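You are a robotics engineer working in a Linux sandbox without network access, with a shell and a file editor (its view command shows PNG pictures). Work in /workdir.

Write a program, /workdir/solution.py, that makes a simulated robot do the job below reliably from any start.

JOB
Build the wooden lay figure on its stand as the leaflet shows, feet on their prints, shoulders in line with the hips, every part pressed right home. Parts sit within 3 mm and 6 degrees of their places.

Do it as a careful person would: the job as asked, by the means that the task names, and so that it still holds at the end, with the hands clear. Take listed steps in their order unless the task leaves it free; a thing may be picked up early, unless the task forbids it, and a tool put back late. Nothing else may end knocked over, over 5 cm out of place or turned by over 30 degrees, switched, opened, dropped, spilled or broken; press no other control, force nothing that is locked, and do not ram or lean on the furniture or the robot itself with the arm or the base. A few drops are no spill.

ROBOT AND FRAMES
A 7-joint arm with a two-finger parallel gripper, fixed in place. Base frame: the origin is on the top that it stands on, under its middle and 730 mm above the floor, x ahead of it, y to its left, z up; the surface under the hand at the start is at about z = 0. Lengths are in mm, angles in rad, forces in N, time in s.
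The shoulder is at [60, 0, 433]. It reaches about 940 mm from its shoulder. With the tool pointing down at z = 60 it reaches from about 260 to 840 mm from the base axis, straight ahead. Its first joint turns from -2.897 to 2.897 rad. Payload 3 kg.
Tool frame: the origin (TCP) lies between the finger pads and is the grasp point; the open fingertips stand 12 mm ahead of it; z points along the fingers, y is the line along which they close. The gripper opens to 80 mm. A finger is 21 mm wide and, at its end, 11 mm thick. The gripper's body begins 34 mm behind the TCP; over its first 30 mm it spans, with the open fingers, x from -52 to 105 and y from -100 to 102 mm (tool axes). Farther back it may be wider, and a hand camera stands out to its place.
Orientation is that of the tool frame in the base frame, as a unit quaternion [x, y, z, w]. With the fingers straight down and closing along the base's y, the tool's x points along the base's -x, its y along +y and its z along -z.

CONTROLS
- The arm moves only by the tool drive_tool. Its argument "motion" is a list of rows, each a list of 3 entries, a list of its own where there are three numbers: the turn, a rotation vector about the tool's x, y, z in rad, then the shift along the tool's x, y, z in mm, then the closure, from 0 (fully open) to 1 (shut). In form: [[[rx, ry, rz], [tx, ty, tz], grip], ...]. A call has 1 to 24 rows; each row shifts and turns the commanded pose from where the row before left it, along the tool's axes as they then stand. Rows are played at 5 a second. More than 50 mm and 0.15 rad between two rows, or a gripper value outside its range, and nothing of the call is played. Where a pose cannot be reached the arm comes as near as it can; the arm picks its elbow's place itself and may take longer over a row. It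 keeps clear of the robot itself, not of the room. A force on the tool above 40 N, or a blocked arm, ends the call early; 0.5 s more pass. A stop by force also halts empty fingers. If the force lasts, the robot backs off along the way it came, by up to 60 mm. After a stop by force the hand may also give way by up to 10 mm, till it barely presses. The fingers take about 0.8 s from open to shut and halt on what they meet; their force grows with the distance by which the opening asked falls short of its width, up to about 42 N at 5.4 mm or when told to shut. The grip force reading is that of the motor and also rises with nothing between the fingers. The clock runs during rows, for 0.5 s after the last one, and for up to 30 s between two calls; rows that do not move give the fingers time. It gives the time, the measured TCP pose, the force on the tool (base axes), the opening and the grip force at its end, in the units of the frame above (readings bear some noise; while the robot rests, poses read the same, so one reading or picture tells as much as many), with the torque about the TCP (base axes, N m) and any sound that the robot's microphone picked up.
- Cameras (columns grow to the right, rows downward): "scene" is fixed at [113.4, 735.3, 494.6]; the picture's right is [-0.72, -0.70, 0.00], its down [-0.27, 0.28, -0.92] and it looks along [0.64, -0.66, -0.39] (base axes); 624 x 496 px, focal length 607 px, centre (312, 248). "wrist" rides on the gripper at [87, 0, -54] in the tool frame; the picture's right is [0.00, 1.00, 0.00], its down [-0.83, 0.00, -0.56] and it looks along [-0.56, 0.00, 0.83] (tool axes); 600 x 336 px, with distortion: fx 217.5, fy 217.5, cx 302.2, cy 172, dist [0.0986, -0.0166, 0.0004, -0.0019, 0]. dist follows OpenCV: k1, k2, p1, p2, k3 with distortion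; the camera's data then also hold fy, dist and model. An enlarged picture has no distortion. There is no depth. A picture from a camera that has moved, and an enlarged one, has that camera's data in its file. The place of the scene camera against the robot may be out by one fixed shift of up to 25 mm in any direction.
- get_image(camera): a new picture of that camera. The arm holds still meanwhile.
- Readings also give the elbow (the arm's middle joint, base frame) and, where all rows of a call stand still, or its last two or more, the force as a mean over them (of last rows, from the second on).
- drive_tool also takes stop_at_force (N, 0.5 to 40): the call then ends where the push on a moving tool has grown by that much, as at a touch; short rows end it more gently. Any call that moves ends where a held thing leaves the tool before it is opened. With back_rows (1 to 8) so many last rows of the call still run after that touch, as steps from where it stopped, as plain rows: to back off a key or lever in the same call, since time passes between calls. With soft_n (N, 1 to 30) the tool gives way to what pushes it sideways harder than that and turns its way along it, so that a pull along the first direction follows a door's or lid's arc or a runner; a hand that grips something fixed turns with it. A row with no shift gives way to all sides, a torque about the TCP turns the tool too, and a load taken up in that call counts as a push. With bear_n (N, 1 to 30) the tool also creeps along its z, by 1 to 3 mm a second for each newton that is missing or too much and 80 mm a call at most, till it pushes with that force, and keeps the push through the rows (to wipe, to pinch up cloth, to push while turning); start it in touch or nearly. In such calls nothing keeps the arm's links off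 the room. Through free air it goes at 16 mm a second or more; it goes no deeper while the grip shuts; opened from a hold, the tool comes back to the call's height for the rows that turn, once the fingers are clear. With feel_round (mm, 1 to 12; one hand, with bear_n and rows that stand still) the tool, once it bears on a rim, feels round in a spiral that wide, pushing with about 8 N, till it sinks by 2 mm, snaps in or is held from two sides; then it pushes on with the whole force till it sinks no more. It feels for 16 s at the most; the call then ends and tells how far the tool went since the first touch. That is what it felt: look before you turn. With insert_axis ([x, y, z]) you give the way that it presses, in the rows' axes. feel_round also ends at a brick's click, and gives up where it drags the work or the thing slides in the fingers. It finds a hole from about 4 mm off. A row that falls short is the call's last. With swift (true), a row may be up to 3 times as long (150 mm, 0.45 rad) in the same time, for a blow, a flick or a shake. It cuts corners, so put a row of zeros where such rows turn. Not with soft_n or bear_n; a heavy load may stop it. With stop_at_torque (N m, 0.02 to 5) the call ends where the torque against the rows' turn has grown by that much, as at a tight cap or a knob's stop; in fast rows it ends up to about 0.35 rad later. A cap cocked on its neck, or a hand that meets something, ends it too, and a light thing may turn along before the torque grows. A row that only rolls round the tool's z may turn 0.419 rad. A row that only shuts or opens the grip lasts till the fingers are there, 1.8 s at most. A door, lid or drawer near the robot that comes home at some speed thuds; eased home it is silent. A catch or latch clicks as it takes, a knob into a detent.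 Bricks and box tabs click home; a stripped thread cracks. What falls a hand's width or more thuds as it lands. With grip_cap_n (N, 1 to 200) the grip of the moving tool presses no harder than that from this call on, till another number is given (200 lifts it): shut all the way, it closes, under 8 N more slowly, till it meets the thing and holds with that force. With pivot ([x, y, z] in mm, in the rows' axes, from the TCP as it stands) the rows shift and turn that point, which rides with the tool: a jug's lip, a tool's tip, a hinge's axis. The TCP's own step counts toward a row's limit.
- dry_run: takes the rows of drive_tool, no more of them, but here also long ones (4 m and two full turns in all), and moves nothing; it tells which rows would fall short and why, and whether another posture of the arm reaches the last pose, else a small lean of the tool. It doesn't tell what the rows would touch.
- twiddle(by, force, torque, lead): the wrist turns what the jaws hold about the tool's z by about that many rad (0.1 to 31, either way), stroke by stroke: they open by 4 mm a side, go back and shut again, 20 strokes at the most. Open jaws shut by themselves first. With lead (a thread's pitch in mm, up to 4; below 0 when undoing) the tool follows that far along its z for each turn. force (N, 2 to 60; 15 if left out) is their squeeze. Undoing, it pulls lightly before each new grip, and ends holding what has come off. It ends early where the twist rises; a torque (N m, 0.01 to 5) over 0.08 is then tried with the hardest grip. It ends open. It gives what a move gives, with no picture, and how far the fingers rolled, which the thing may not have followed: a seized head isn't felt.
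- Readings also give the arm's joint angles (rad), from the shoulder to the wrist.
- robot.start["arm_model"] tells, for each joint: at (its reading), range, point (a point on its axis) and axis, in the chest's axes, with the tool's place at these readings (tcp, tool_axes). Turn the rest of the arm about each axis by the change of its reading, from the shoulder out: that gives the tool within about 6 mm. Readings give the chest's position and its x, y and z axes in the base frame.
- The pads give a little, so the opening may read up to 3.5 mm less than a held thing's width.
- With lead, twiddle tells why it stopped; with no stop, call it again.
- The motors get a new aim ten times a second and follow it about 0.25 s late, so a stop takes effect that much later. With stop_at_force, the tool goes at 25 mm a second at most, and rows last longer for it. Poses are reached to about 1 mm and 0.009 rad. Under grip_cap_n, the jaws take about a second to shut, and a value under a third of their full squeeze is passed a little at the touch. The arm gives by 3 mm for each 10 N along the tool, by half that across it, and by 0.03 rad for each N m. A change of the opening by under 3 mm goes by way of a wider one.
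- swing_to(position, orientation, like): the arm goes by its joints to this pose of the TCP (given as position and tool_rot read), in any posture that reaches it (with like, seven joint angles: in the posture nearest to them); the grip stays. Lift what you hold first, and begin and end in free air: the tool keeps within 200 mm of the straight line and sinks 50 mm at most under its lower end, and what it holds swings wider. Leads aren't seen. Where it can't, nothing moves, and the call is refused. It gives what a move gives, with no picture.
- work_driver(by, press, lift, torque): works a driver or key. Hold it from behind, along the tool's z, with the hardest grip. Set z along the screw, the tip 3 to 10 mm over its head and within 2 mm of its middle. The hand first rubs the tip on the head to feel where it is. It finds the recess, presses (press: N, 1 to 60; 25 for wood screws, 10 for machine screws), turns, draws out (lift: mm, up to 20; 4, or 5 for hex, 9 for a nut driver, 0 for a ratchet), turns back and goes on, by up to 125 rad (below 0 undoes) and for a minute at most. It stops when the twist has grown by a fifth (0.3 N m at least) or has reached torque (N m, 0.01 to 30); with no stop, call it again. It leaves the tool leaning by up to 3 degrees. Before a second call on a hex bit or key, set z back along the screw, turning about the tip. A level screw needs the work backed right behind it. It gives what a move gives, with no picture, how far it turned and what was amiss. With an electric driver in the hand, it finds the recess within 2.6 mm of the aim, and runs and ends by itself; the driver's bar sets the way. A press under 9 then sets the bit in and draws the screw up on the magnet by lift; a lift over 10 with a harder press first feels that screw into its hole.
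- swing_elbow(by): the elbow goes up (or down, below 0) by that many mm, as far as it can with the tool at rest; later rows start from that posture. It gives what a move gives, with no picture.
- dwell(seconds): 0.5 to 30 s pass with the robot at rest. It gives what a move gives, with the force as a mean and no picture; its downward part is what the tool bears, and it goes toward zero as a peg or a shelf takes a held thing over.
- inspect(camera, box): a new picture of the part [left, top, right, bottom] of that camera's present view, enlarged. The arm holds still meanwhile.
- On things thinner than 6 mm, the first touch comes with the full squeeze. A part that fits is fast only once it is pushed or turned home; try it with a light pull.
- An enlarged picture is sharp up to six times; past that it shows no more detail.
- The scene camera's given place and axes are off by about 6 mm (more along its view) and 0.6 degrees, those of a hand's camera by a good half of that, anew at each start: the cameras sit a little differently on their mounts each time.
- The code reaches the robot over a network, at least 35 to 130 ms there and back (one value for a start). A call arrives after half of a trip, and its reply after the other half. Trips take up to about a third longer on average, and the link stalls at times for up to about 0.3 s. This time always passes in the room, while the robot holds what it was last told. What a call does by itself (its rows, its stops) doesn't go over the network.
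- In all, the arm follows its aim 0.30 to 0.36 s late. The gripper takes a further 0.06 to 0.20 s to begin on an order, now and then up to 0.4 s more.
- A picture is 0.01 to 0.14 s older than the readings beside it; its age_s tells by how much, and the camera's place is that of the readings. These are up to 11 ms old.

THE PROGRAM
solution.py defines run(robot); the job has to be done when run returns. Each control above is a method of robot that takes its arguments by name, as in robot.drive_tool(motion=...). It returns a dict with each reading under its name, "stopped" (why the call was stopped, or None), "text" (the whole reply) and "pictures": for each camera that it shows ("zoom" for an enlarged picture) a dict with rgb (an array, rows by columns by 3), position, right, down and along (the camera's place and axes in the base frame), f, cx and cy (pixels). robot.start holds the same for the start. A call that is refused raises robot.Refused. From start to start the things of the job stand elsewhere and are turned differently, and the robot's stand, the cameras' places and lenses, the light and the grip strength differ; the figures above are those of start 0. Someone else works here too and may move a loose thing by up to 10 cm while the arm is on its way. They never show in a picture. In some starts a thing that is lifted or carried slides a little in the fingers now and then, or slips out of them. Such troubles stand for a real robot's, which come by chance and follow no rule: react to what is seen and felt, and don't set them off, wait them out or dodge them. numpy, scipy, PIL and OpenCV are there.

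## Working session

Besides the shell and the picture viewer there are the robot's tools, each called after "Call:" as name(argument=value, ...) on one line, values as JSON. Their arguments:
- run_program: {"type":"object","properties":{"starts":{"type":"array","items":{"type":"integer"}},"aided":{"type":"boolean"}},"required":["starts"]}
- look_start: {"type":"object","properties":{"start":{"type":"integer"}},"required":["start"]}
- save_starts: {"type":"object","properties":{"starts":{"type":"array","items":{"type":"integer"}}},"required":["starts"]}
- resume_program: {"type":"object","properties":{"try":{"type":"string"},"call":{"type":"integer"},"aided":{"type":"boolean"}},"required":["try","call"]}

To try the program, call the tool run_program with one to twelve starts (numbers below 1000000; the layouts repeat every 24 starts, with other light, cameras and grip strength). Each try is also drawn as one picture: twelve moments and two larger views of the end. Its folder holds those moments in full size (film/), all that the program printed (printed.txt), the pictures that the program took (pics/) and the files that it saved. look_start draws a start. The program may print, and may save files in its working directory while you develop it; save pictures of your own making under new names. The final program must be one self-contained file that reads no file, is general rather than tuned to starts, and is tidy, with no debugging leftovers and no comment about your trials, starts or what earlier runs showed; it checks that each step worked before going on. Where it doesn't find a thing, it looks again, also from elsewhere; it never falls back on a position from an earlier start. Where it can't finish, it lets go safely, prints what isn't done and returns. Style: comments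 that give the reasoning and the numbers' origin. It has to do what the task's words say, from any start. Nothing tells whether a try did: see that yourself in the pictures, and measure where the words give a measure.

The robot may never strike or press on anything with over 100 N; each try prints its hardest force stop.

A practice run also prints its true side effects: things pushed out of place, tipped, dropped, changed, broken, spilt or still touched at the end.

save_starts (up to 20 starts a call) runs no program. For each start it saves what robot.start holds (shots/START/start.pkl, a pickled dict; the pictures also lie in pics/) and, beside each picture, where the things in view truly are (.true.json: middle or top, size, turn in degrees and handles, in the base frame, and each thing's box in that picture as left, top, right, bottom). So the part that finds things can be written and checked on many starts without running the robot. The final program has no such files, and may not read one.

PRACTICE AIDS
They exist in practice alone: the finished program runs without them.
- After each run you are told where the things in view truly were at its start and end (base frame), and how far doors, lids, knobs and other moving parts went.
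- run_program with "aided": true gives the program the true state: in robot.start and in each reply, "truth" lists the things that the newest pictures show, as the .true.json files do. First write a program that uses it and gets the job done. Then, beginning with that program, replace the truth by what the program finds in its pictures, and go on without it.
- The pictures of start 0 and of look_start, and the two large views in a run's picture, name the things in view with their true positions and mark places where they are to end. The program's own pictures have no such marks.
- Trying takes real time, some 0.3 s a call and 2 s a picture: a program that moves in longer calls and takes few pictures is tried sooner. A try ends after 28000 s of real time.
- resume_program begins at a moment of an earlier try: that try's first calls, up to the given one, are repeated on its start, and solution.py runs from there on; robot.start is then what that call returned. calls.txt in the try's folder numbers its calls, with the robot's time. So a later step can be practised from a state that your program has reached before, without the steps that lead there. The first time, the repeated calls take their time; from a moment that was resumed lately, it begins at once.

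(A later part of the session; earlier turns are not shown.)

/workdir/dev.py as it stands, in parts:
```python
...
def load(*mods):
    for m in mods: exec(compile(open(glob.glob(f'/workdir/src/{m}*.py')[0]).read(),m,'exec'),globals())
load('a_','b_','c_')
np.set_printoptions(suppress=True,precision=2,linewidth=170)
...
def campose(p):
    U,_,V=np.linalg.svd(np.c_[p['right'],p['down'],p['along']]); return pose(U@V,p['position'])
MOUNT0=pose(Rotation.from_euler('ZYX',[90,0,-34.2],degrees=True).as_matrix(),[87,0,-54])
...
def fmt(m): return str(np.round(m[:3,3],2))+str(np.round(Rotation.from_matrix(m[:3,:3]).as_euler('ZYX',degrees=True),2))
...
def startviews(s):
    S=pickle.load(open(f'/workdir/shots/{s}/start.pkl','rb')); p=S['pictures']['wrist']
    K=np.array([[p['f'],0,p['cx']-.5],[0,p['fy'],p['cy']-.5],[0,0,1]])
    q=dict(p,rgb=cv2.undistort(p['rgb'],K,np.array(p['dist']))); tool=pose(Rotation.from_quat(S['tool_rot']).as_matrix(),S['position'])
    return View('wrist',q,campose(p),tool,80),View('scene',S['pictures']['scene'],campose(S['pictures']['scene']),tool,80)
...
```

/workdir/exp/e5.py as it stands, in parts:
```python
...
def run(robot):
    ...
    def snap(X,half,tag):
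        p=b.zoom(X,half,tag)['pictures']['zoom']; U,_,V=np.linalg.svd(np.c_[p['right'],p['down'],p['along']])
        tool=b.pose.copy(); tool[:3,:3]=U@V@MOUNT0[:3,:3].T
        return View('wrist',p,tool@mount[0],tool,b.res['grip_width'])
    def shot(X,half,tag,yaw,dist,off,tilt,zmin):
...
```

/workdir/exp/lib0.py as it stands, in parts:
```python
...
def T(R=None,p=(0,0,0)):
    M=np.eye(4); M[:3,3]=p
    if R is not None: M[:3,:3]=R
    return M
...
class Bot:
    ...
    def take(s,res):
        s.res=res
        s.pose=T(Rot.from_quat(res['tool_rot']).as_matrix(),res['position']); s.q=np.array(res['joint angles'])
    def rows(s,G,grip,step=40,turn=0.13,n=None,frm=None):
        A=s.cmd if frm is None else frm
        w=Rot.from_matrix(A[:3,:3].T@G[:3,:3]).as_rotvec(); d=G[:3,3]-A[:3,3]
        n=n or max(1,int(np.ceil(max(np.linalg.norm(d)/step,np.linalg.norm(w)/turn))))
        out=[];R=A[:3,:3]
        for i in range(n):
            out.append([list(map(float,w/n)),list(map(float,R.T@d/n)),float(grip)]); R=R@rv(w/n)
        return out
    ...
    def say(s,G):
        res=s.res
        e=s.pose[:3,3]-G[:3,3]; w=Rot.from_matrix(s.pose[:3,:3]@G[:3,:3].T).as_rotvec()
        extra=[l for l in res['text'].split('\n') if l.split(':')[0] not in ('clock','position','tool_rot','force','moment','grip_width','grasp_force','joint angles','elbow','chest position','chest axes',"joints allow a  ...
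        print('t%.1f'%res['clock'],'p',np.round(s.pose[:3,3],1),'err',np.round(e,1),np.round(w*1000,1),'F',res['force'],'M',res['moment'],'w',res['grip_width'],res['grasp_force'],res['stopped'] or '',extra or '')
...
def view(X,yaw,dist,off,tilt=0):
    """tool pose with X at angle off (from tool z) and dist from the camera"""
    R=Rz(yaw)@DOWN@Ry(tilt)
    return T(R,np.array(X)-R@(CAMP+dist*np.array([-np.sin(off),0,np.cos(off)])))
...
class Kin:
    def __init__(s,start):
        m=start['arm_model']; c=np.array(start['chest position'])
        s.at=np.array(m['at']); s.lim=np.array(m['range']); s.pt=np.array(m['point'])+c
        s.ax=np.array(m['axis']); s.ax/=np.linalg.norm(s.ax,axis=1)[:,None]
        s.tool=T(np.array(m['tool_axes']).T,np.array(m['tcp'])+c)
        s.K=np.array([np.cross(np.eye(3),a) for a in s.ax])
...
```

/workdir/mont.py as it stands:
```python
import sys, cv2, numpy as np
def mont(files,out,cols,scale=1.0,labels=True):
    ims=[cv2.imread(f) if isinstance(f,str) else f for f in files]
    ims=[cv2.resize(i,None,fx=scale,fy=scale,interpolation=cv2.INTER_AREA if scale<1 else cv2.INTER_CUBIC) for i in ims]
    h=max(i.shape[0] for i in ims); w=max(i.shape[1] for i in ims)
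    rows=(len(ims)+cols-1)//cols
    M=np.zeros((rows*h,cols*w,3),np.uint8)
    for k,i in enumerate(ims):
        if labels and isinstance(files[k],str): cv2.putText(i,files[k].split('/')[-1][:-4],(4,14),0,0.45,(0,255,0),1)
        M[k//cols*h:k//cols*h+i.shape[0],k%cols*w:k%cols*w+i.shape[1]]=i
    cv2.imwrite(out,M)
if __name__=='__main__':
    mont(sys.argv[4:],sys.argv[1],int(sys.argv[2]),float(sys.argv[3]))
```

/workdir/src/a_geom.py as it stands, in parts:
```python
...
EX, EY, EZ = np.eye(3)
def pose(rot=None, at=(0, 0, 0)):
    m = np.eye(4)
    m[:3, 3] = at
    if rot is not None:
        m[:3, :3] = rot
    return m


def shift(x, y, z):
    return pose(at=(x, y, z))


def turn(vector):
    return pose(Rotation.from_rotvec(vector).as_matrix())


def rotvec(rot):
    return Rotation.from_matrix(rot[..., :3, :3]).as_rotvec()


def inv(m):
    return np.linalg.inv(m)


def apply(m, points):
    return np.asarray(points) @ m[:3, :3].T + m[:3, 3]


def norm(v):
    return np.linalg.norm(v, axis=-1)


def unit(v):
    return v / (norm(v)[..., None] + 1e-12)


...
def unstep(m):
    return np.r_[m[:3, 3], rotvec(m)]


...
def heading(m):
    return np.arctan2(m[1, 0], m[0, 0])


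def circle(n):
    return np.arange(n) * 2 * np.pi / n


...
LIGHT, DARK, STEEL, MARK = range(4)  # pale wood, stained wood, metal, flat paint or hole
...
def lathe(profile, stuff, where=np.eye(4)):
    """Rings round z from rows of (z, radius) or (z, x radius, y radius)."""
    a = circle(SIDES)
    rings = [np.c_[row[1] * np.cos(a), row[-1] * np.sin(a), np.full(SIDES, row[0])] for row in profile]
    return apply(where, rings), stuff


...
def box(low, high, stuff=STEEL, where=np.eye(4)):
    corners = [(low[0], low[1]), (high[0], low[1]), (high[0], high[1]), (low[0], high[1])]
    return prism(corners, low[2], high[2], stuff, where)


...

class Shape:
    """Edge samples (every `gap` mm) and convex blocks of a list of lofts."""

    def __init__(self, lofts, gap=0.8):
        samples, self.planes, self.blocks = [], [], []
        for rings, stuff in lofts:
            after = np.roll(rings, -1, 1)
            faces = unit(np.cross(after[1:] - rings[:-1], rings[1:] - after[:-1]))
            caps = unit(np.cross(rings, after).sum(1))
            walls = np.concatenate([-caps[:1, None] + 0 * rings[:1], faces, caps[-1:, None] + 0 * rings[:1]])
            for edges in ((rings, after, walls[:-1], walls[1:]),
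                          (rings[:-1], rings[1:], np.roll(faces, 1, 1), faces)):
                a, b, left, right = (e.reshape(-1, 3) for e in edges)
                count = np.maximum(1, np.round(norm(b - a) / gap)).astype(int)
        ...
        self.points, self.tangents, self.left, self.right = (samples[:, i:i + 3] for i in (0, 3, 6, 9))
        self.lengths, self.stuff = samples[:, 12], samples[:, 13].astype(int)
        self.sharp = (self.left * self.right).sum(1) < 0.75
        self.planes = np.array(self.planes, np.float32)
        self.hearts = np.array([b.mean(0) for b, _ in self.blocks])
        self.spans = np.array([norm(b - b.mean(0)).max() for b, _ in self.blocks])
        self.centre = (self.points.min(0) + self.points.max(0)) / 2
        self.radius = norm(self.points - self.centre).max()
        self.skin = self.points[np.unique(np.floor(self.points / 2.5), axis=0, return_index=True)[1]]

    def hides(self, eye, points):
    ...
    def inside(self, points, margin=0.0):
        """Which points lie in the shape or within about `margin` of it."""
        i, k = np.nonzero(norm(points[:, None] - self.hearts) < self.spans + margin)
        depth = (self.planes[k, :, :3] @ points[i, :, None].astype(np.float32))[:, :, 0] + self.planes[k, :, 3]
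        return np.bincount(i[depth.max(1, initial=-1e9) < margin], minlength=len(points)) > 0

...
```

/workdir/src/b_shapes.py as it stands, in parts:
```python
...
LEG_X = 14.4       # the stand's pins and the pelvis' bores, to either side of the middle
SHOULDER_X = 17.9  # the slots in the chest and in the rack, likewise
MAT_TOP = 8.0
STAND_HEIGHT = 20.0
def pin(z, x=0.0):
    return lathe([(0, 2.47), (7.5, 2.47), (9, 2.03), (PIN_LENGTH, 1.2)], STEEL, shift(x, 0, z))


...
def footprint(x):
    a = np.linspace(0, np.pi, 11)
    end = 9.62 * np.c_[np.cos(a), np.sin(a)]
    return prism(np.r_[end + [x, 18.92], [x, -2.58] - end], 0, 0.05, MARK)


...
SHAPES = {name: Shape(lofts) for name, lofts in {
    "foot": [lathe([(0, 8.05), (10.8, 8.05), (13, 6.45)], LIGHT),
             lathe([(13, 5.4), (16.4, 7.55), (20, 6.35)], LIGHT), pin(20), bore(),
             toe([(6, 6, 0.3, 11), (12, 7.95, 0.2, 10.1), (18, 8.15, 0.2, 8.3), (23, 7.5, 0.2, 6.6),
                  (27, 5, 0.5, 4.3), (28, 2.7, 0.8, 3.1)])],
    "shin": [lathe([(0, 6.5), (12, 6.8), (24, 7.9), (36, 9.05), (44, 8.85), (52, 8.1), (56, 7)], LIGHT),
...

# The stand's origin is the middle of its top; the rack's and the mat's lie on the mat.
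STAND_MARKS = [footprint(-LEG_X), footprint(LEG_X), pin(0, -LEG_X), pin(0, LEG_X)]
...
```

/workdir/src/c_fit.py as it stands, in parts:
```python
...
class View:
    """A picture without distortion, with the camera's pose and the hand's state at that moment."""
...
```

View /workdir/v/a.jpg

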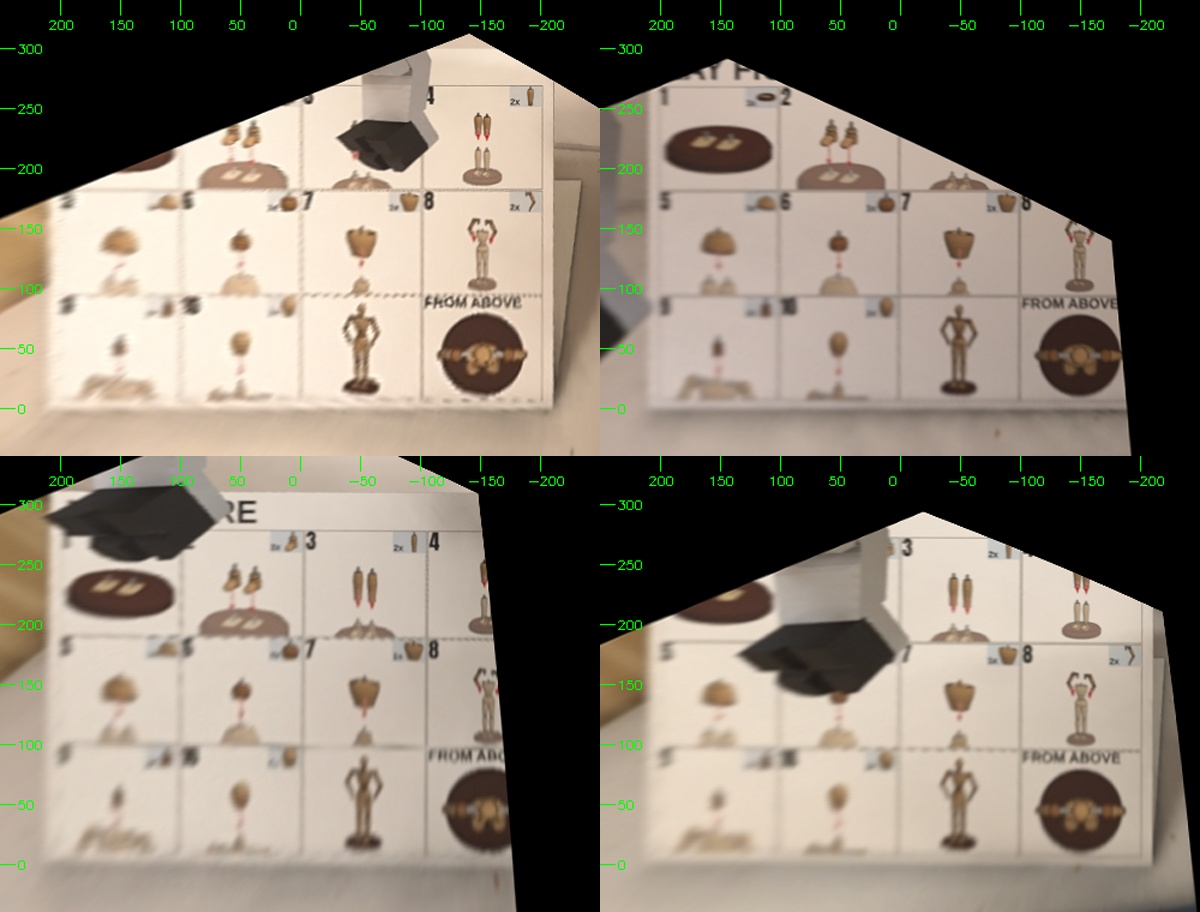

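View /workdir/v/b.jpg

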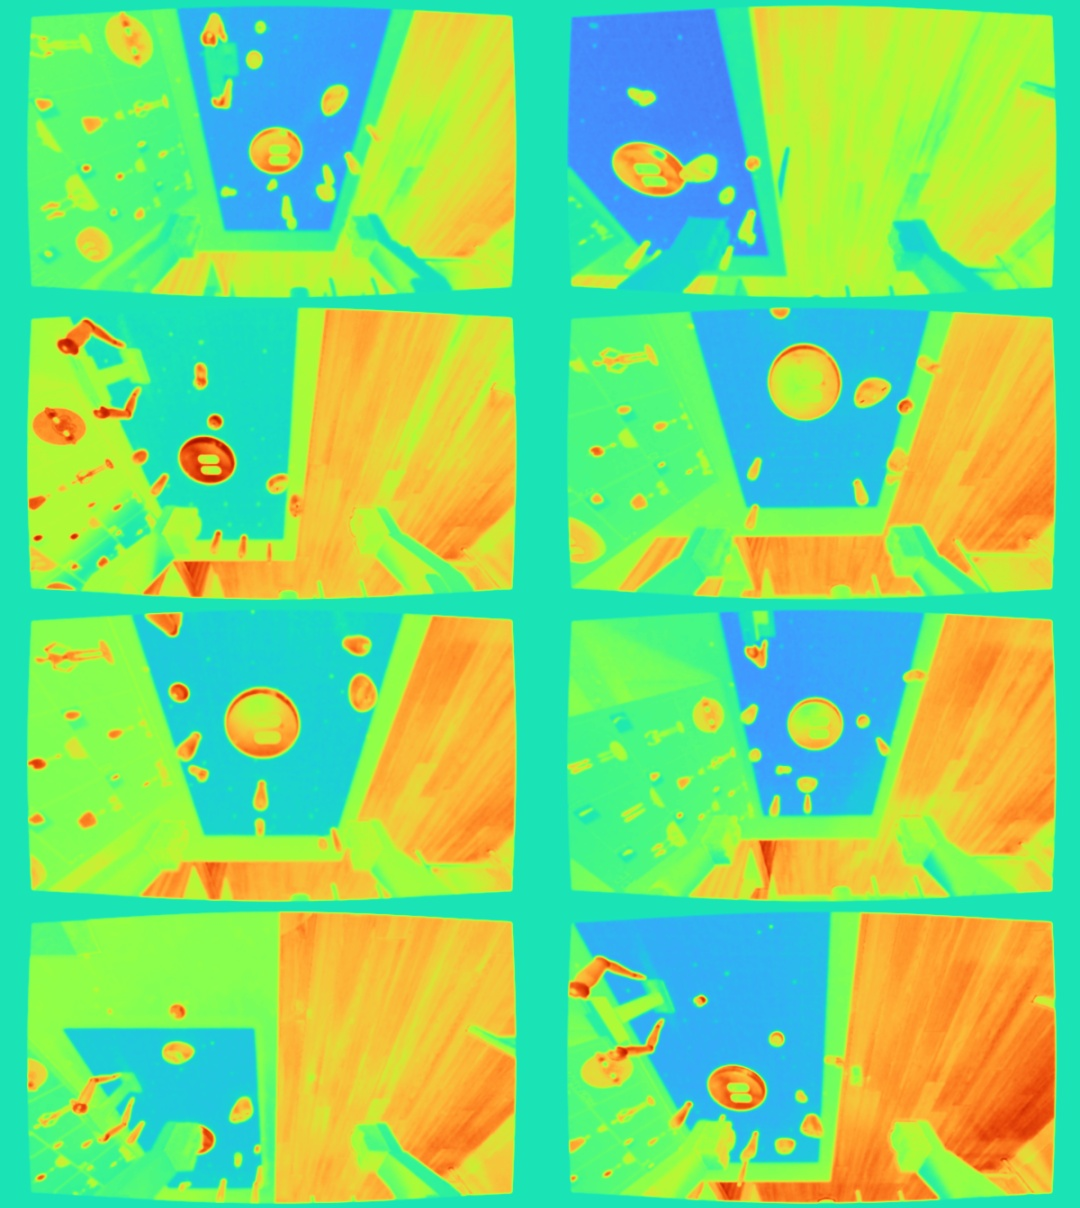

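```bash
cd /workdir && cat > src/d_robot.py <<'E'


# ---------------------------------------------------------------------------
# The robot: its kinematics, its moves and its cameras.
# ---------------------------------------------------------------------------
DOWN = pose(np.diag([-1.0, 1.0, -1.0]))  # fingers down, closing along y
FULLY_OPEN = 80.0


class Trouble(Exception):
    """A step did not work out; whoever catches this has to look again."""


class Kinematics:
    """The arm model of robot.start, for many postures at once."""

    def __init__(self, start):
        model, chest = start["arm_model"], pose(np.transpose(start["chest axes"]), start["chest position"])
        self.zero = np.array(model["at"])
        # 0.1 rad of each end of a joint's range is left for the straight moves that follow a swing.
        self.low, self.high = (np.array(model["range"]) + [0.1, -0.1]).T
        self.points = apply(chest, model["point"])
        self.axes = unit(np.array(model["axis"]) @ chest[:3, :3].T)
        self.crosses = np.cross(np.eye(3), self.axes[:, None])
        self.tool = chest @ pose(np.transpose(model["tool_axes"]), model["tcp"])

    def forward(self, q):
        """For each posture: the tool's pose, a point on each joint's axis, and those axes."""
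        moved, points, axes = np.tile(np.eye(4), (len(q), 1, 1)), [], []
        for point, axis, cross, angle in zip(self.points, self.axes, self.crosses, (q - self.zero).T[..., None, None]):
            rot = moved[:, :3, :3]
            points.append(rot @ point + moved[:, :3, 3])
            axes.append(rot @ axis)
            moved[:, :3, :3] = rot @ (np.eye(3) + np.sin(angle) * cross + (1 - np.cos(angle)) * (cross @ cross))
            moved[:, :3, 3] = points[-1] - moved[:, :3, :3] @ point
        return moved @ self.tool, np.stack(points, 1), np.stack(axes, 1)

    def guess(self, goals):
        """Elbow up and facing the wrist, the last joint taking up the tool's heading."""
        wrist = goals[:, :3, 3] - 200 * goals[:, :3, 2] - self.points[0]
        facing = np.arctan2(wrist[:, 1], wrist[:, 0])
        roll = facing - np.arctan2(goals[:, 1, 0] + goals[:, 0, 1], goals[:, 0, 0] - goals[:, 1, 1]) + np.pi
        middle = (self.low[6] + self.high[6]) / 2
        q = np.tile([0, 0.4, 0, 1.9, 0, 0.9, 0], (len(goals), 1))
        q[:, 0], q[:, 6] = facing, (roll - middle + np.pi) % (2 * np.pi) - np.pi + middle
        return q

    def solve(self, goals, seed=None):
        """Postures for the tool poses, and the strain of each: 0 is easy, 1 is awkward, inf is out of reach."""
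        goals = np.reshape(goals, (-1, 4, 4))
        q = self.guess(goals) if seed is None else np.tile(seed, (len(goals), 1))
        for round_ in range(36):
            tools, points, axes = self.forward(q)
            # Lengths are counted in units of 300 mm, about a link, to weigh as much as angles.
            miss = np.c_[(goals - tools)[:, :3, 3] / 300, rotvec(goals[:, :3, :3] @ tools[:, :3, :3].swapaxes(1, 2))]
            rates = np.concatenate([np.cross(axes, tools[:, None, :3, 3] - points) / 300, axes], 2)
            # The spare joint keeps the elbow up and the forearm unrolled; the last rounds only close the gap.
            wish = q * [0, 0, -0.3, 0, -0.08, 0, 0] * (seed is None and round_ < 26)
            square = rates.swapaxes(1, 2) @ rates
            rest = miss - (wish[:, None] @ rates)[:, 0]
            change = wish + (rates @ np.linalg.solve(square + 1e-3 * np.eye(6), rest[..., None]))[..., 0]
            q = np.clip(q + change * np.minimum(1, 0.3 / (abs(change).max(1, keepdims=True) + 1e-9)),
                        self.low, self.high)
        agility = np.sqrt(np.maximum(np.linalg.eigvalsh(square)[:, 0], 0))
        to_limit = np.minimum(q - self.low, self.high - q).min(1)
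        strain = np.clip(1 - agility / 0.3, 0, 1) + 0.5 * np.clip(1 - to_limit / 0.25, 0, 1) + 0.3 * abs(q[:, 2])
        return q, np.where((norm(miss) < 0.003) & (agility > 0.06), strain, np.inf)


def camera_pose(picture):
    u, _, v = np.linalg.svd(np.c_[picture["right"], picture["down"], picture["along"]])
    return pose(u @ v, picture["position"])


class Robot:
    """The controls, with the latest readings and what is known of the cameras' true places."""

    def __init__(self, controls):
        self.controls, self.lenses = controls, controls.start["pictures"]
        self.kinematics = Kinematics(controls.start)
        self.sounds, self.closure = [], 0.0
        self.read(controls.start)
        self.given_mount = inv(self.tool) @ camera_pose(self.lenses["wrist"])
        self.mount = pose(self.given_mount[:3, :3], WRIST_CAMERA)
        self.scene_eye = camera_pose(self.lenses["scene"])

    def read(self, reply):
        self.tool = pose(Rotation.from_quat(reply["tool_rot"]).as_matrix(), reply["position"])
        self.q, self.opening = np.array(reply["joint angles"]), reply["grip_width"]
        self.force, self.stopped = np.array(reply["force"]), reply["stopped"]
        self.sounds += [line for line in reply["text"].splitlines() if line.startswith("heard")]

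    def rows_to(self, goal, pace):
        """Rows for a straight move of at most `pace` mm a row. They count from the measured pose."""
        way, spin = (goal - self.tool)[:3, 3], rotvec(inv(self.tool) @ goal)
        count = int(max(norm(way) / pace, norm(spin) / 0.1)) + 1
        return [[(spin / count).tolist(), (way / count @ (self.tool @ turn(spin * i / count))[:3, :3]).tolist(),
                 self.closure] for i in range(count)]

    def play(self, rows, **options):
        """Play the rows; True if they ran to their end."""
        for first in range(0, len(rows), 24):
            self.read(self.controls.drive_tool(motion=rows[first:first + 24], **options))
            if self.stopped:
                return False
        return True

    def pause(self, count=1):
        return [[[0, 0, 0], [0, 0, 0], self.closure]] * count

    def drive(self, goal, pace=20.0, **options):
        return self.play(self.rows_to(goal, pace) + self.pause(), **options)

    def reaches(self, goal):
        return "would fall short" not in self.controls.dry_run(motion=self.rows_to(goal, 45))

    def settle(self, goal, within=0.35):
        """A move ends up to 1 mm off. The readings show that, so repeat it for what is left."""
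        for _ in range(4):
            left = unstep(inv(self.tool) @ goal)
            if norm(left[:3]) < within and norm(left[3:]) < 0.008 or not self.drive(goal):
                break

    def open_to(self, width):
        closure = float(np.clip(1 - width / FULLY_OPEN, 0, 1))
        if closure != self.closure:
            self.closure = closure
            self.play(self.pause(3))

    def swing(self, goal, q):
        try:
            self.read(self.controls.swing_to(position=goal[:3, 3].tolist(), like=q.tolist(),
                                             orientation=Rotation.from_matrix(goal[:3, :3]).as_quat().tolist()))
        except self.controls.Refused as refusal:
            raise Trouble(f"the arm refused a swing ({refusal})") from refusal
        if self.stopped:
            raise Trouble(f"a swing was stopped ({self.stopped})")

    def eye(self, camera):
        return self.tool @ self.mount if camera == "wrist" else self.scene_eye

    def look(self, point=None, half=0.0, camera="wrist"):
        """A picture of `half` mm above and below a point or, without one, of all that the camera sees."""
        lens = self.lenses[camera]
        size = np.array(np.shape(lens["rgb"])[1::-1])
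        middle, extent = size / 2, size / 2
        if point is not None:
            local = apply(inv(self.eye(camera)), point)
            flat = local[:2] / max(local[2], 1)
            k1, k2 = lens.get("dist", (0, 0))[:2]
            spread = min(flat @ flat, 2.5)  # that of the wrist picture's corners
            middle = lens["f"] * flat * (1 + k1 * spread + k2 * spread ** 2) + [lens["cx"], lens["cy"]]
            extent = extent * np.clip(half * lens["f"] / max(local[2], 1) / extent[1], 1 / 6, 1)
            middle = np.clip(middle, extent, size - extent)
        corners = np.round(np.r_[middle - extent, middle + extent]).astype(int).tolist()
        picture = self.controls.inspect(camera=camera, box=corners)["pictures"]["zoom"]
        if camera == "wrist":
            # The camera's axes come with more digits than the tool's.
            self.tool = pose((camera_pose(picture) @ inv(self.given_mount))[:3, :3], self.tool[:3, 3])
        return View(camera, picture, self.eye(camera), self.tool, self.opening)
E
python3 - <<'E'
from dev import *
for s in range(0,24,3):
    S=pickle.load(open(f'shots/{s}/start.pkl','rb')); p=S['pictures']['wrist']; tool=pose(Rotation.from_quat(S['tool_rot']).as_matrix(),S['position'])
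    print(fmt(inv(tool)@campose(p)),p['f'],p['cx'],p['cy'],p['dist'],S['pictures']['scene'].get('dist','-'),S['pictures']['scene']['f'],p['right'])
print(S['pictures']['scene'].keys())
E
grep -rn "would fall short\|every row" runs/00[3-9]*/printed.txt | head -4 | cut -c1-420
```

```text
[ 86.9   0.7 -52.1][ 89.96   0.03 -34.24] 217.5 302.2 172.0 [ 0.1  -0.02  0.   -0.    0.  ] - 606.9 [-0.  1.  0.]
[ 85.5  -0.4 -51.3][ 89.96  -0.06 -34.17] 217.5 302.2 172.0 [ 0.1  -0.02  0.   -0.    0.  ] - 604.5 [-0.  1. -0.]
[ 86.8  -1.2 -51.6][ 89.98  -0.03 -34.23] 217.5 302.2 172.0 [ 0.1  -0.02  0.   -0.    0.  ] - 608.6 [-0.  1. -0.]
[ 87.4   1.3 -51.7][ 89.97  -0.03 -34.21] 217.5 302.2 172.0 [ 0.1  -0.02  0.   -0.    0.  ] - 681.4 [-0.  1. -0.]
[ 87.6   0.6 -51.6][ 90.06  -0.01 -34.22] 217.5 302.2 172.0 [ 0.1  -0.02  0.   -0.    0.  ] - 562.5 [ 0.  1. -0.]
[ 85.7   0.9 -51.7][ 89.97   0.06 -34.18] 217.5 302.2 172.0 [ 0.1  -0.02  0.   -0.    0.  ] - 681.4 [-0.  1.  0.]
[ 87.9   0.4 -52. ][ 89.99   0.01 -34.16] 217.5 302.2 172.0 [ 0.1  -0.02  0.   -0.    0.  ] - 513.7 [-0.  1.  0.]
[ 86.9   0.7 -52. ][ 89.93  -0.03 -34.2 ] 217.5 302.2 172.0 [ 0.1  -0.02  0.   -0.    0.  ] - 641.0 [-0.  1. -0.]
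dict_keys(['position', 'right', 'down', 'along', 'f', 'cx', 'cy', 'age_s', 'rgb'])
runs/004_start9/printed.txt:18:would fall short: row 1 (row 1: the arm is stretched; short by 119.0 mm and 0.0 rad; no clear posture reaches the last pose from here) dict_keys(['stopped', 'text', 'would fall short', 'truth', 'pictures'])
runs/004_start9/printed.txt:19:every row is in reach dict_keys(['stopped', 'text', 'every row is in reach', 'truth', 'pictures'])
```

```bash
cd /workdir && sed -i 's/self.mount = pose(self.given_mount\[:3, :3\], WRIST_CAMERA)/self.mount = self.given_mount/' src/d_robot.py && python3 - <<'E'
import re
p='src/a_geom.py'; s=open(p).read()
s=s.replace("""        samples, self.planes, self.blocks = [], [], []
""","""        samples, self.lofts, self.planes, self.blocks = [], lofts, [], []
""")
s=s.replace("""        self.skin = self.points[np.unique(np.floor(self.points / 2.5), axis=0, return_index=True)[1]]
""","""        self.skin = thin(np.concatenate([surface(rings, 2 * gap) for rings, _ in lofts]), 2.5 * gap)
""")
s=s.replace('''class Shape:
    """Edge samples (every `gap` mm) and convex blocks of a list of lofts."""
''','''def thin(points, gap):
    return points[np.unique(np.floor(points / gap), axis=0, return_index=True)[1]]


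def surface(rings, gap):
    """Points all over a loft, at most `gap` mm apart."""
    grid = np.concatenate([0 * rings[:1] + rings[0].mean(0), rings, 0 * rings[:1] + rings[-1].mean(0)])
    grid = np.concatenate([grid, grid[:, :1]], 1)
    for _ in range(2):
        grid = np.concatenate([np.linspace(a, b, int(norm(b - a).max() / gap) + 2)
                               for a, b in zip(grid[:-1], grid[1:])]).swapaxes(0, 1)
    return grid.reshape(-1, 3)


class Shape:
    """Edge samples (every `gap` mm), convex blocks and points on the skin of a list of lofts."""
''')
open(p,'w').write(s)
p='src/b_shapes.py'; s=open(p).read()
a=s.index("# The stand's origin"); 
s=s[:a]+'''# The stand, the mat and the rack for the arms are one piece, the bench. Its origin is the middle of the stand's top.
MAT_LEVEL = -STAND_HEIGHT
TABLE_LEVEL = MAT_LEVEL - MAT_THICKNESS
MAT_LOW, MAT_HIGH = np.array([-310, -160]), np.array([310, 180])
RACK_TOP = shift(-190, -85, MAT_LEVEL + 109.3)
PRINTS = Shape([footprint(-LEG_X), footprint(LEG_X), pin(0, -LEG_X), pin(0, LEG_X)])
DISC = Shape([lathe([(MAT_LEVEL, 60), (-6, 60), (0, 54)], DARK)], gap=1.5)
MAT = Shape([box((*MAT_LOW, TABLE_LEVEL), (*MAT_HIGH, MAT_LEVEL))], gap=4)
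RACK = Shape([box(low, high, where=RACK_TOP) for low, high in (
    ((-26.2, -8, -19), (26.2, 8, 0)), ((-8, -7.5, -104.3), (8, 7.5, -19)), ((-25, -15, -109.3), (25, 15, -104.3)))],
    gap=1.2)

# The leaflet leans back by 30 degrees; its origin is the middle of its lower edge. Its two darkest drawings
# (middle x and z, half width and height) serve as landmarks.
LEAFLET_LEAN = turn([np.radians(30), 0, 0])
DRAWINGS = [(-150, 45, 35, 35), (150, 218, 45, 20)]
LEAFLET = Shape([box((-210, -2, 0), (210, 0, 304), where=LEAFLET_LEAN)] + [
    lathe([(0, a, b), (0.05, a, b)], MARK, LEAFLET_LEAN @ shift(x, 0, z) @ swing(EZ, EY))
    for x, z, a, b in DRAWINGS], gap=4)

# The robot's own foot plate and the drum under it, in the base frame.
PLATE = Shape([box((-150, -208, 58), (151, 208, 100)), lathe([(0, 125), (58, 125)], STEEL)], gap=3)

# ---------------------------------------------------------------------------
# The hand, in the tool frame, measured in the scene camera's pictures.
# ---------------------------------------------------------------------------
GROOVE = 2.5  # where the two V grooves of a pad cross, along z
HALF_TURN = turn([0, 0, np.pi])
# Boxes (low corner, high corner). A finger is given for y > 0, with its pad's face at y = 0.
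FINGER_BOXES = np.array([((-9.8, 0, -7.5), (9.8, 15, 9.5)),     # the pad
                         ((-7, 0, 9.5), (7, 15, 12.3)),         # its tip, between the cut corners
                         ((-10.5, 6.5, -14), (10.5, 21, -7.5)),  # the slant
                         ((-11, 10, -36), (11, 26, -14))])
PALM_BOXES = np.array([((-21, -101, -105), (21, 103, -33)),     # the body
                       ((-53, -18, -87), (-21, 18, -45)),       # the plug opposite the camera
                       ((72, -15, -88), (110, 15, -48)),        # the camera
                       ((21, -8, -98), (80, 8, -66)),           # its rod
                       ((-34, -95, -145), (34, 103, -105)),     # buttons and cable of the last link
                       ((-46, -46, -250), (46, 46, -96))])      # the last link
FINGER = Shape([box(*b) for b in FINGER_BOXES + [[-0.3], [0.3]]], gap=4)
PALM = Shape([box(*b) for b in PALM_BOXES], gap=20)


def hand_blockers(view):
    """The parts of the hand that may hide things in a view, each with its pose."""
    fingers = [(FINGER, view.tool @ side @ shift(0, view.opening / 2, 0)) for side in (np.eye(4), HALF_TURN)]
    return fingers + ([] if view.name == "wrist" else [(PALM, view.tool)])
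'''
s=s.replace("MAT_TOP = 8.0","MAT_THICKNESS = 8.0")
open(p,'w').write(s)
E
cat > src/e_space.py <<'E'


# ---------------------------------------------------------------------------
# Keeping clear of things.
# ---------------------------------------------------------------------------
FAR = 30.0   # clearances are not told apart beyond this
ROOMY = 14.0  # enough for a swing, which may stray some mm from the posture asked for


def hand_boxes(opening):
    finger = FINGER_BOXES + [0, opening / 2, 0]
    boxes = np.concatenate([finger, finger * [1, -1, 1], PALM_BOXES]).astype(np.float32)
    return boxes.mean(1), abs(boxes[:, 1] - boxes[:, 0]) / 2


def box_gaps(points, middles, halves):
    """The distance of each point from the nearest of the boxes; below 0 inside."""
    beyond = abs(points[:, None] - middles) - halves
    return (norm(np.maximum(beyond, 0)) + np.minimum(beyond.max(2), 0)).min(1)


def on_mat(points, margin=0.0):
    """For points in the bench's frame."""
    return ((points[..., :2] > MAT_LOW - margin) & (points[..., :2] < MAT_HIGH + margin)).all(-1)


class Space:
    """What the robot has to keep clear of: the table, the mat and clouds of points, each with a margin."""

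    CORNERS = np.array([(x, y, z) for x in (-1, 1) for y in (-1, 1) for z in (-1, 1)])

    def __init__(self, kinematics, bench, clouds):
        self.kinematics, self.to_bench = kinematics, inv(bench)
        self.points = np.concatenate([points for points, _ in clouds]).astype(np.float32)
        self.margins = np.concatenate([np.full(len(points), margin) for points, margin in clouds])
        self.tree, self.sparse = cKDTree(self.points), cKDTree(thin(self.points, 10))

    def height(self, points):
        local = apply(self.to_bench, points)
        return local[..., 2] - np.where(on_mat(local, 1), MAT_LEVEL, TABLE_LEVEL)

    def hand_gap(self, tool, opening):
        middles, halves = hand_boxes(opening)
        local = (self.points - tool[:3, 3].astype(np.float32)) @ tool[:3, :3].astype(np.float32)
        near = np.flatnonzero(local[:, 2] < 13 + FAR)
        # All of the hand lies within 150 mm of the tool's axis, and near the fingertips within 80 mm.
        near = near[np.hypot(*local[near, :2].T) < np.where(local[near, 2] < -3, 150, 80)]
        gaps = box_gaps(local[near], middles, halves) - self.margins[near]
        return min(gaps.min(initial=FAR), self.height(apply(tool, middles[:, None] + halves[:, None] * self.CORNERS)).min())

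    def load_gap(self, tool, load):
        """`load` is the skin of a held part in the tool frame."""
        points = apply(tool, load)
        gaps, k = self.tree.query(points, distance_upper_bound=FAR)
        return min((gaps - self.margins[np.minimum(k, len(self.margins) - 1)]).min(), self.height(points).min(), FAR)

    def link_gaps(self, q):
        """Forearm and wrist, as balls of 62 mm: the links' 55 mm and half the spacing of the sparse points."""
        _, points, axes = self.kinematics.forward(q)
        elbow, wrist, last = points[:, 3], points[:, 4], points[:, 6]
        last = last + axes[:, 6] * ((wrist - last) * axes[:, 6]).sum(1, keepdims=True)
        balls = [wrist + share * (elbow - wrist) for share in (0, 0.15, 0.3, 0.45, 0.6, 0.8)]
        balls += [b + side * 65 * axes[:, 5] for b in balls[:3] for side in (-1, 1)] + [last, (wrist + last) / 2]
        balls = np.stack(balls, 1)
        gaps = np.minimum(self.sparse.query(balls, distance_upper_bound=62 + FAR)[0], self.height(balls))
        return np.minimum(gaps.min(1) - 62, FAR)

    def gap(self, tool, opening, load=None):
        return min(self.hand_gap(tool, opening), FAR if load is None else self.load_gap(tool, load))

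    def way_out(self, tool, q, opening, load=None, first=None):
        """The end (pose, posture) of a straight move from a tight place into the open, or None."""
        back = -tool[:3, 2]
        ways = [back, EZ, back + EZ] + [np.r_[np.cos(a), np.sin(a), up] for up in (1.7, 0.4) for a in circle(8)]
        least = min(self.gap(tool, opening, load) - 0.4, 2.5)
        for way in unit(np.array(ways if first is None else [first] + ways)):
            for distance in np.r_[3:12:3, 12:200:7]:
                end = shift(*way * distance) @ tool
                gap = self.gap(end, opening, load)
                if gap < least:
                    break
                if gap > ROOMY + 2:
                    postures, strain = self.kinematics.solve([shift(*way * distance / 2) @ tool, end], q)
                    if (np.isfinite(strain).all() and abs(postures - q).max() < 0.8
                            and (self.link_gaps(postures) > [4, ROOMY]).all()):
                        return end, postures[1]
                    break
        return None

    def can_swing(self, a, b, opening, load, least):
        # No point of the hand goes more than about 12 mm between two postures that are checked.
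        count = int(abs(b - a) @ [900, 900, 500, 600, 330, 330, 130] / 12) + 2
        postures = np.linspace(a, b, count)
        if self.link_gaps(postures).min() < least:
            return False
        tools = self.kinematics.forward(postures)[0]
        if tools[:, 2, 3].min() < tools[[0, -1], 2, 3].min() - 35:
            return False  # swing_to would not take this way
        order = np.argsort(np.arange(count) % 5, kind="stable")  # a coarse pass first finds most faults
        return all(self.gap(tool, opening, load) >= least for tool in tools[order])

    def route(self, start, end, opening, load=None):
        """Postures to swing through from one to another, as low as is clear; None if there is no way."""
        ends = np.array([start, end])
        tools = self.kinematics.forward(ends)[0]
        least = min(ROOMY - 2, min(self.gap(t, opening, load) for t in tools) - 1.5, self.link_gaps(ends).min() - 1.5)
        known = {}

        def clear(a, b):
            key = a.tobytes() + b.tobytes()
            if key not in known:
                known[key] = self.can_swing(a, b, opening, load, least)
            return known[key]

        def lifted(k, level):
            goal = shift(0, 0, max(level - tools[k, 2, 3], 0)) @ tools[k]
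            return self.kinematics.solve(goal, ends[k])[0][0]  # the nearest posture will do

        if clear(start, end):
            return [end]
        levels = np.arange(tools[:, 2, 3].min() + 45, 520, 45)
        for level in levels:
            up, over = lifted(0, level), lifted(1, level)
            for stops in ([up], [over], [up, over]):
                if all(map(clear, [start] + stops, stops + [end])):
                    return stops + [end]
        # Beside or under something: try detours through postures near the two ends, and high between them.
        chance = np.random.default_rng(0)
        firsts, lasts = [], []
        for _ in range(40):
            for found, home in ((firsts, start), (lasts, end)):
                q = home + chance.normal([0, -0.25, 0, 0, 0, 0, 0], [0.3, 0.25, 0.1, 0.35, 0.3, 0.3, 0.5])
                q = np.clip(q, self.kinematics.low, self.kinematics.high)
                if clear(home, q):
                    found.append(q)
            for a, b in [(a, b) for a in firsts[-4:] for b in lasts[-4:]]:
                high = (a + b) / 2 - [0, 0.3, 0, 0.2, 0, 0, 0]
                for stops in ([a, b], [a, high, b]):
                    if all(map(clear, stops, stops[1:])):
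                        return stops + [end]
        return None
E
sed -i "s/load('a_','b_','c_')/load('a_','b_','c_','d_','e_')/" dev.py
python3 - <<'E'
import time; t=time.time()
from dev import *
print(time.time()-t,{k:len(v.skin) for k,v in SHAPES.items()},[len(s.skin) for s in (DISC,MAT,RACK,LEAFLET,PLATE)])
S=pickle.load(open('shots/0/start.pkl','rb')); K=Kinematics(S)
rng=np.random.default_rng(0); G=[]
for i in range(500):
    az=rng.uniform(-.8,.8); r=rng.uniform(200,900); a=rng.uniform(0,6.28); l=rng.uniform(0,.9)
    G.append(shift(r*np.cos(az),r*np.sin(az),rng.uniform(30,300))@turn([l*np.cos(a),l*np.sin(a),0])@turn([0,0,rng.uniform(0,6.28)])@DOWN)
G=np.array(G); t=time.time(); q,st=K.solve(G); print(time.time()-t,np.isfinite(st).mean(),np.percentile(st[np.isfinite(st)],[10,50,90]),np.percentile(abs(q[np.isfinite(st),2]),[50,90,99]))
for r in range(180,960,40):
    out=[]
    for l in (-.8,-.6,-.4,-.2,0,.2,.4,.6,.8):
        q,st=K.solve(shift(r,0,35)@turn([0,-l,0])@DOWN); out.append(st[0])
    print(r,np.array(out))
E
```

```text
1.953796148300171 {'foot': 674, 'shin': 924, 'thigh': 1320, 'pelvis': 1502, 'waist': 584, 'chest': 1994, 'neck': 344, 'head': 756, 'arm': 1598} [2122, 4410, 1448, 1650, 7262]
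0.4638030529022217 0.672 [0.   0.06 0.55] [0.06 0.28 0.83]
180 [0.27  inf  inf  inf  inf  inf  inf  inf  inf]
220 [0.08 0.34  inf  inf  inf  inf  inf  inf  inf]
260 [0.   0.15 0.38  inf  inf  inf  inf  inf  inf]
300 [0.   0.   0.19 0.39  inf  inf  inf  inf  inf]
340 [0.   0.   0.   0.19 0.34  inf  inf  inf  inf]
380 [0.   0.   0.   0.   0.16  inf  inf  inf  inf]
420 [ 0.  0.  0.  0.  0. inf inf inf inf]
460 [0.   0.   0.   0.   0.   0.37  inf  inf  inf]
500 [0.   0.   0.   0.   0.   0.17  inf  inf  inf]
540 [ 0.  0.  0.  0.  0.  0. inf inf inf]
580 [0.   0.   0.   0.   0.   0.   0.43  inf  inf]
620 [0.16 0.   0.   0.   0.   0.   0.25  inf  inf]
660 [0.79 0.11 0.   0.   0.   0.   0.06  inf  inf]
700 [ inf 0.53 0.06 0.   0.   0.   0.   0.46  inf]
740 [ inf  inf 0.44 0.01 0.   0.   0.   0.26  inf]
780 [ inf  inf  inf 0.38 0.   0.   0.   0.05  inf]
820 [ inf  inf  inf  inf 0.36 0.   0.   0.   0.36]
860 [ inf  inf  inf  inf  inf 0.49 0.06 0.   0.18]
900 [ inf  inf  inf  inf  inf  inf  inf 0.68 0.74]
940 [inf inf inf inf inf inf inf inf inf]
```

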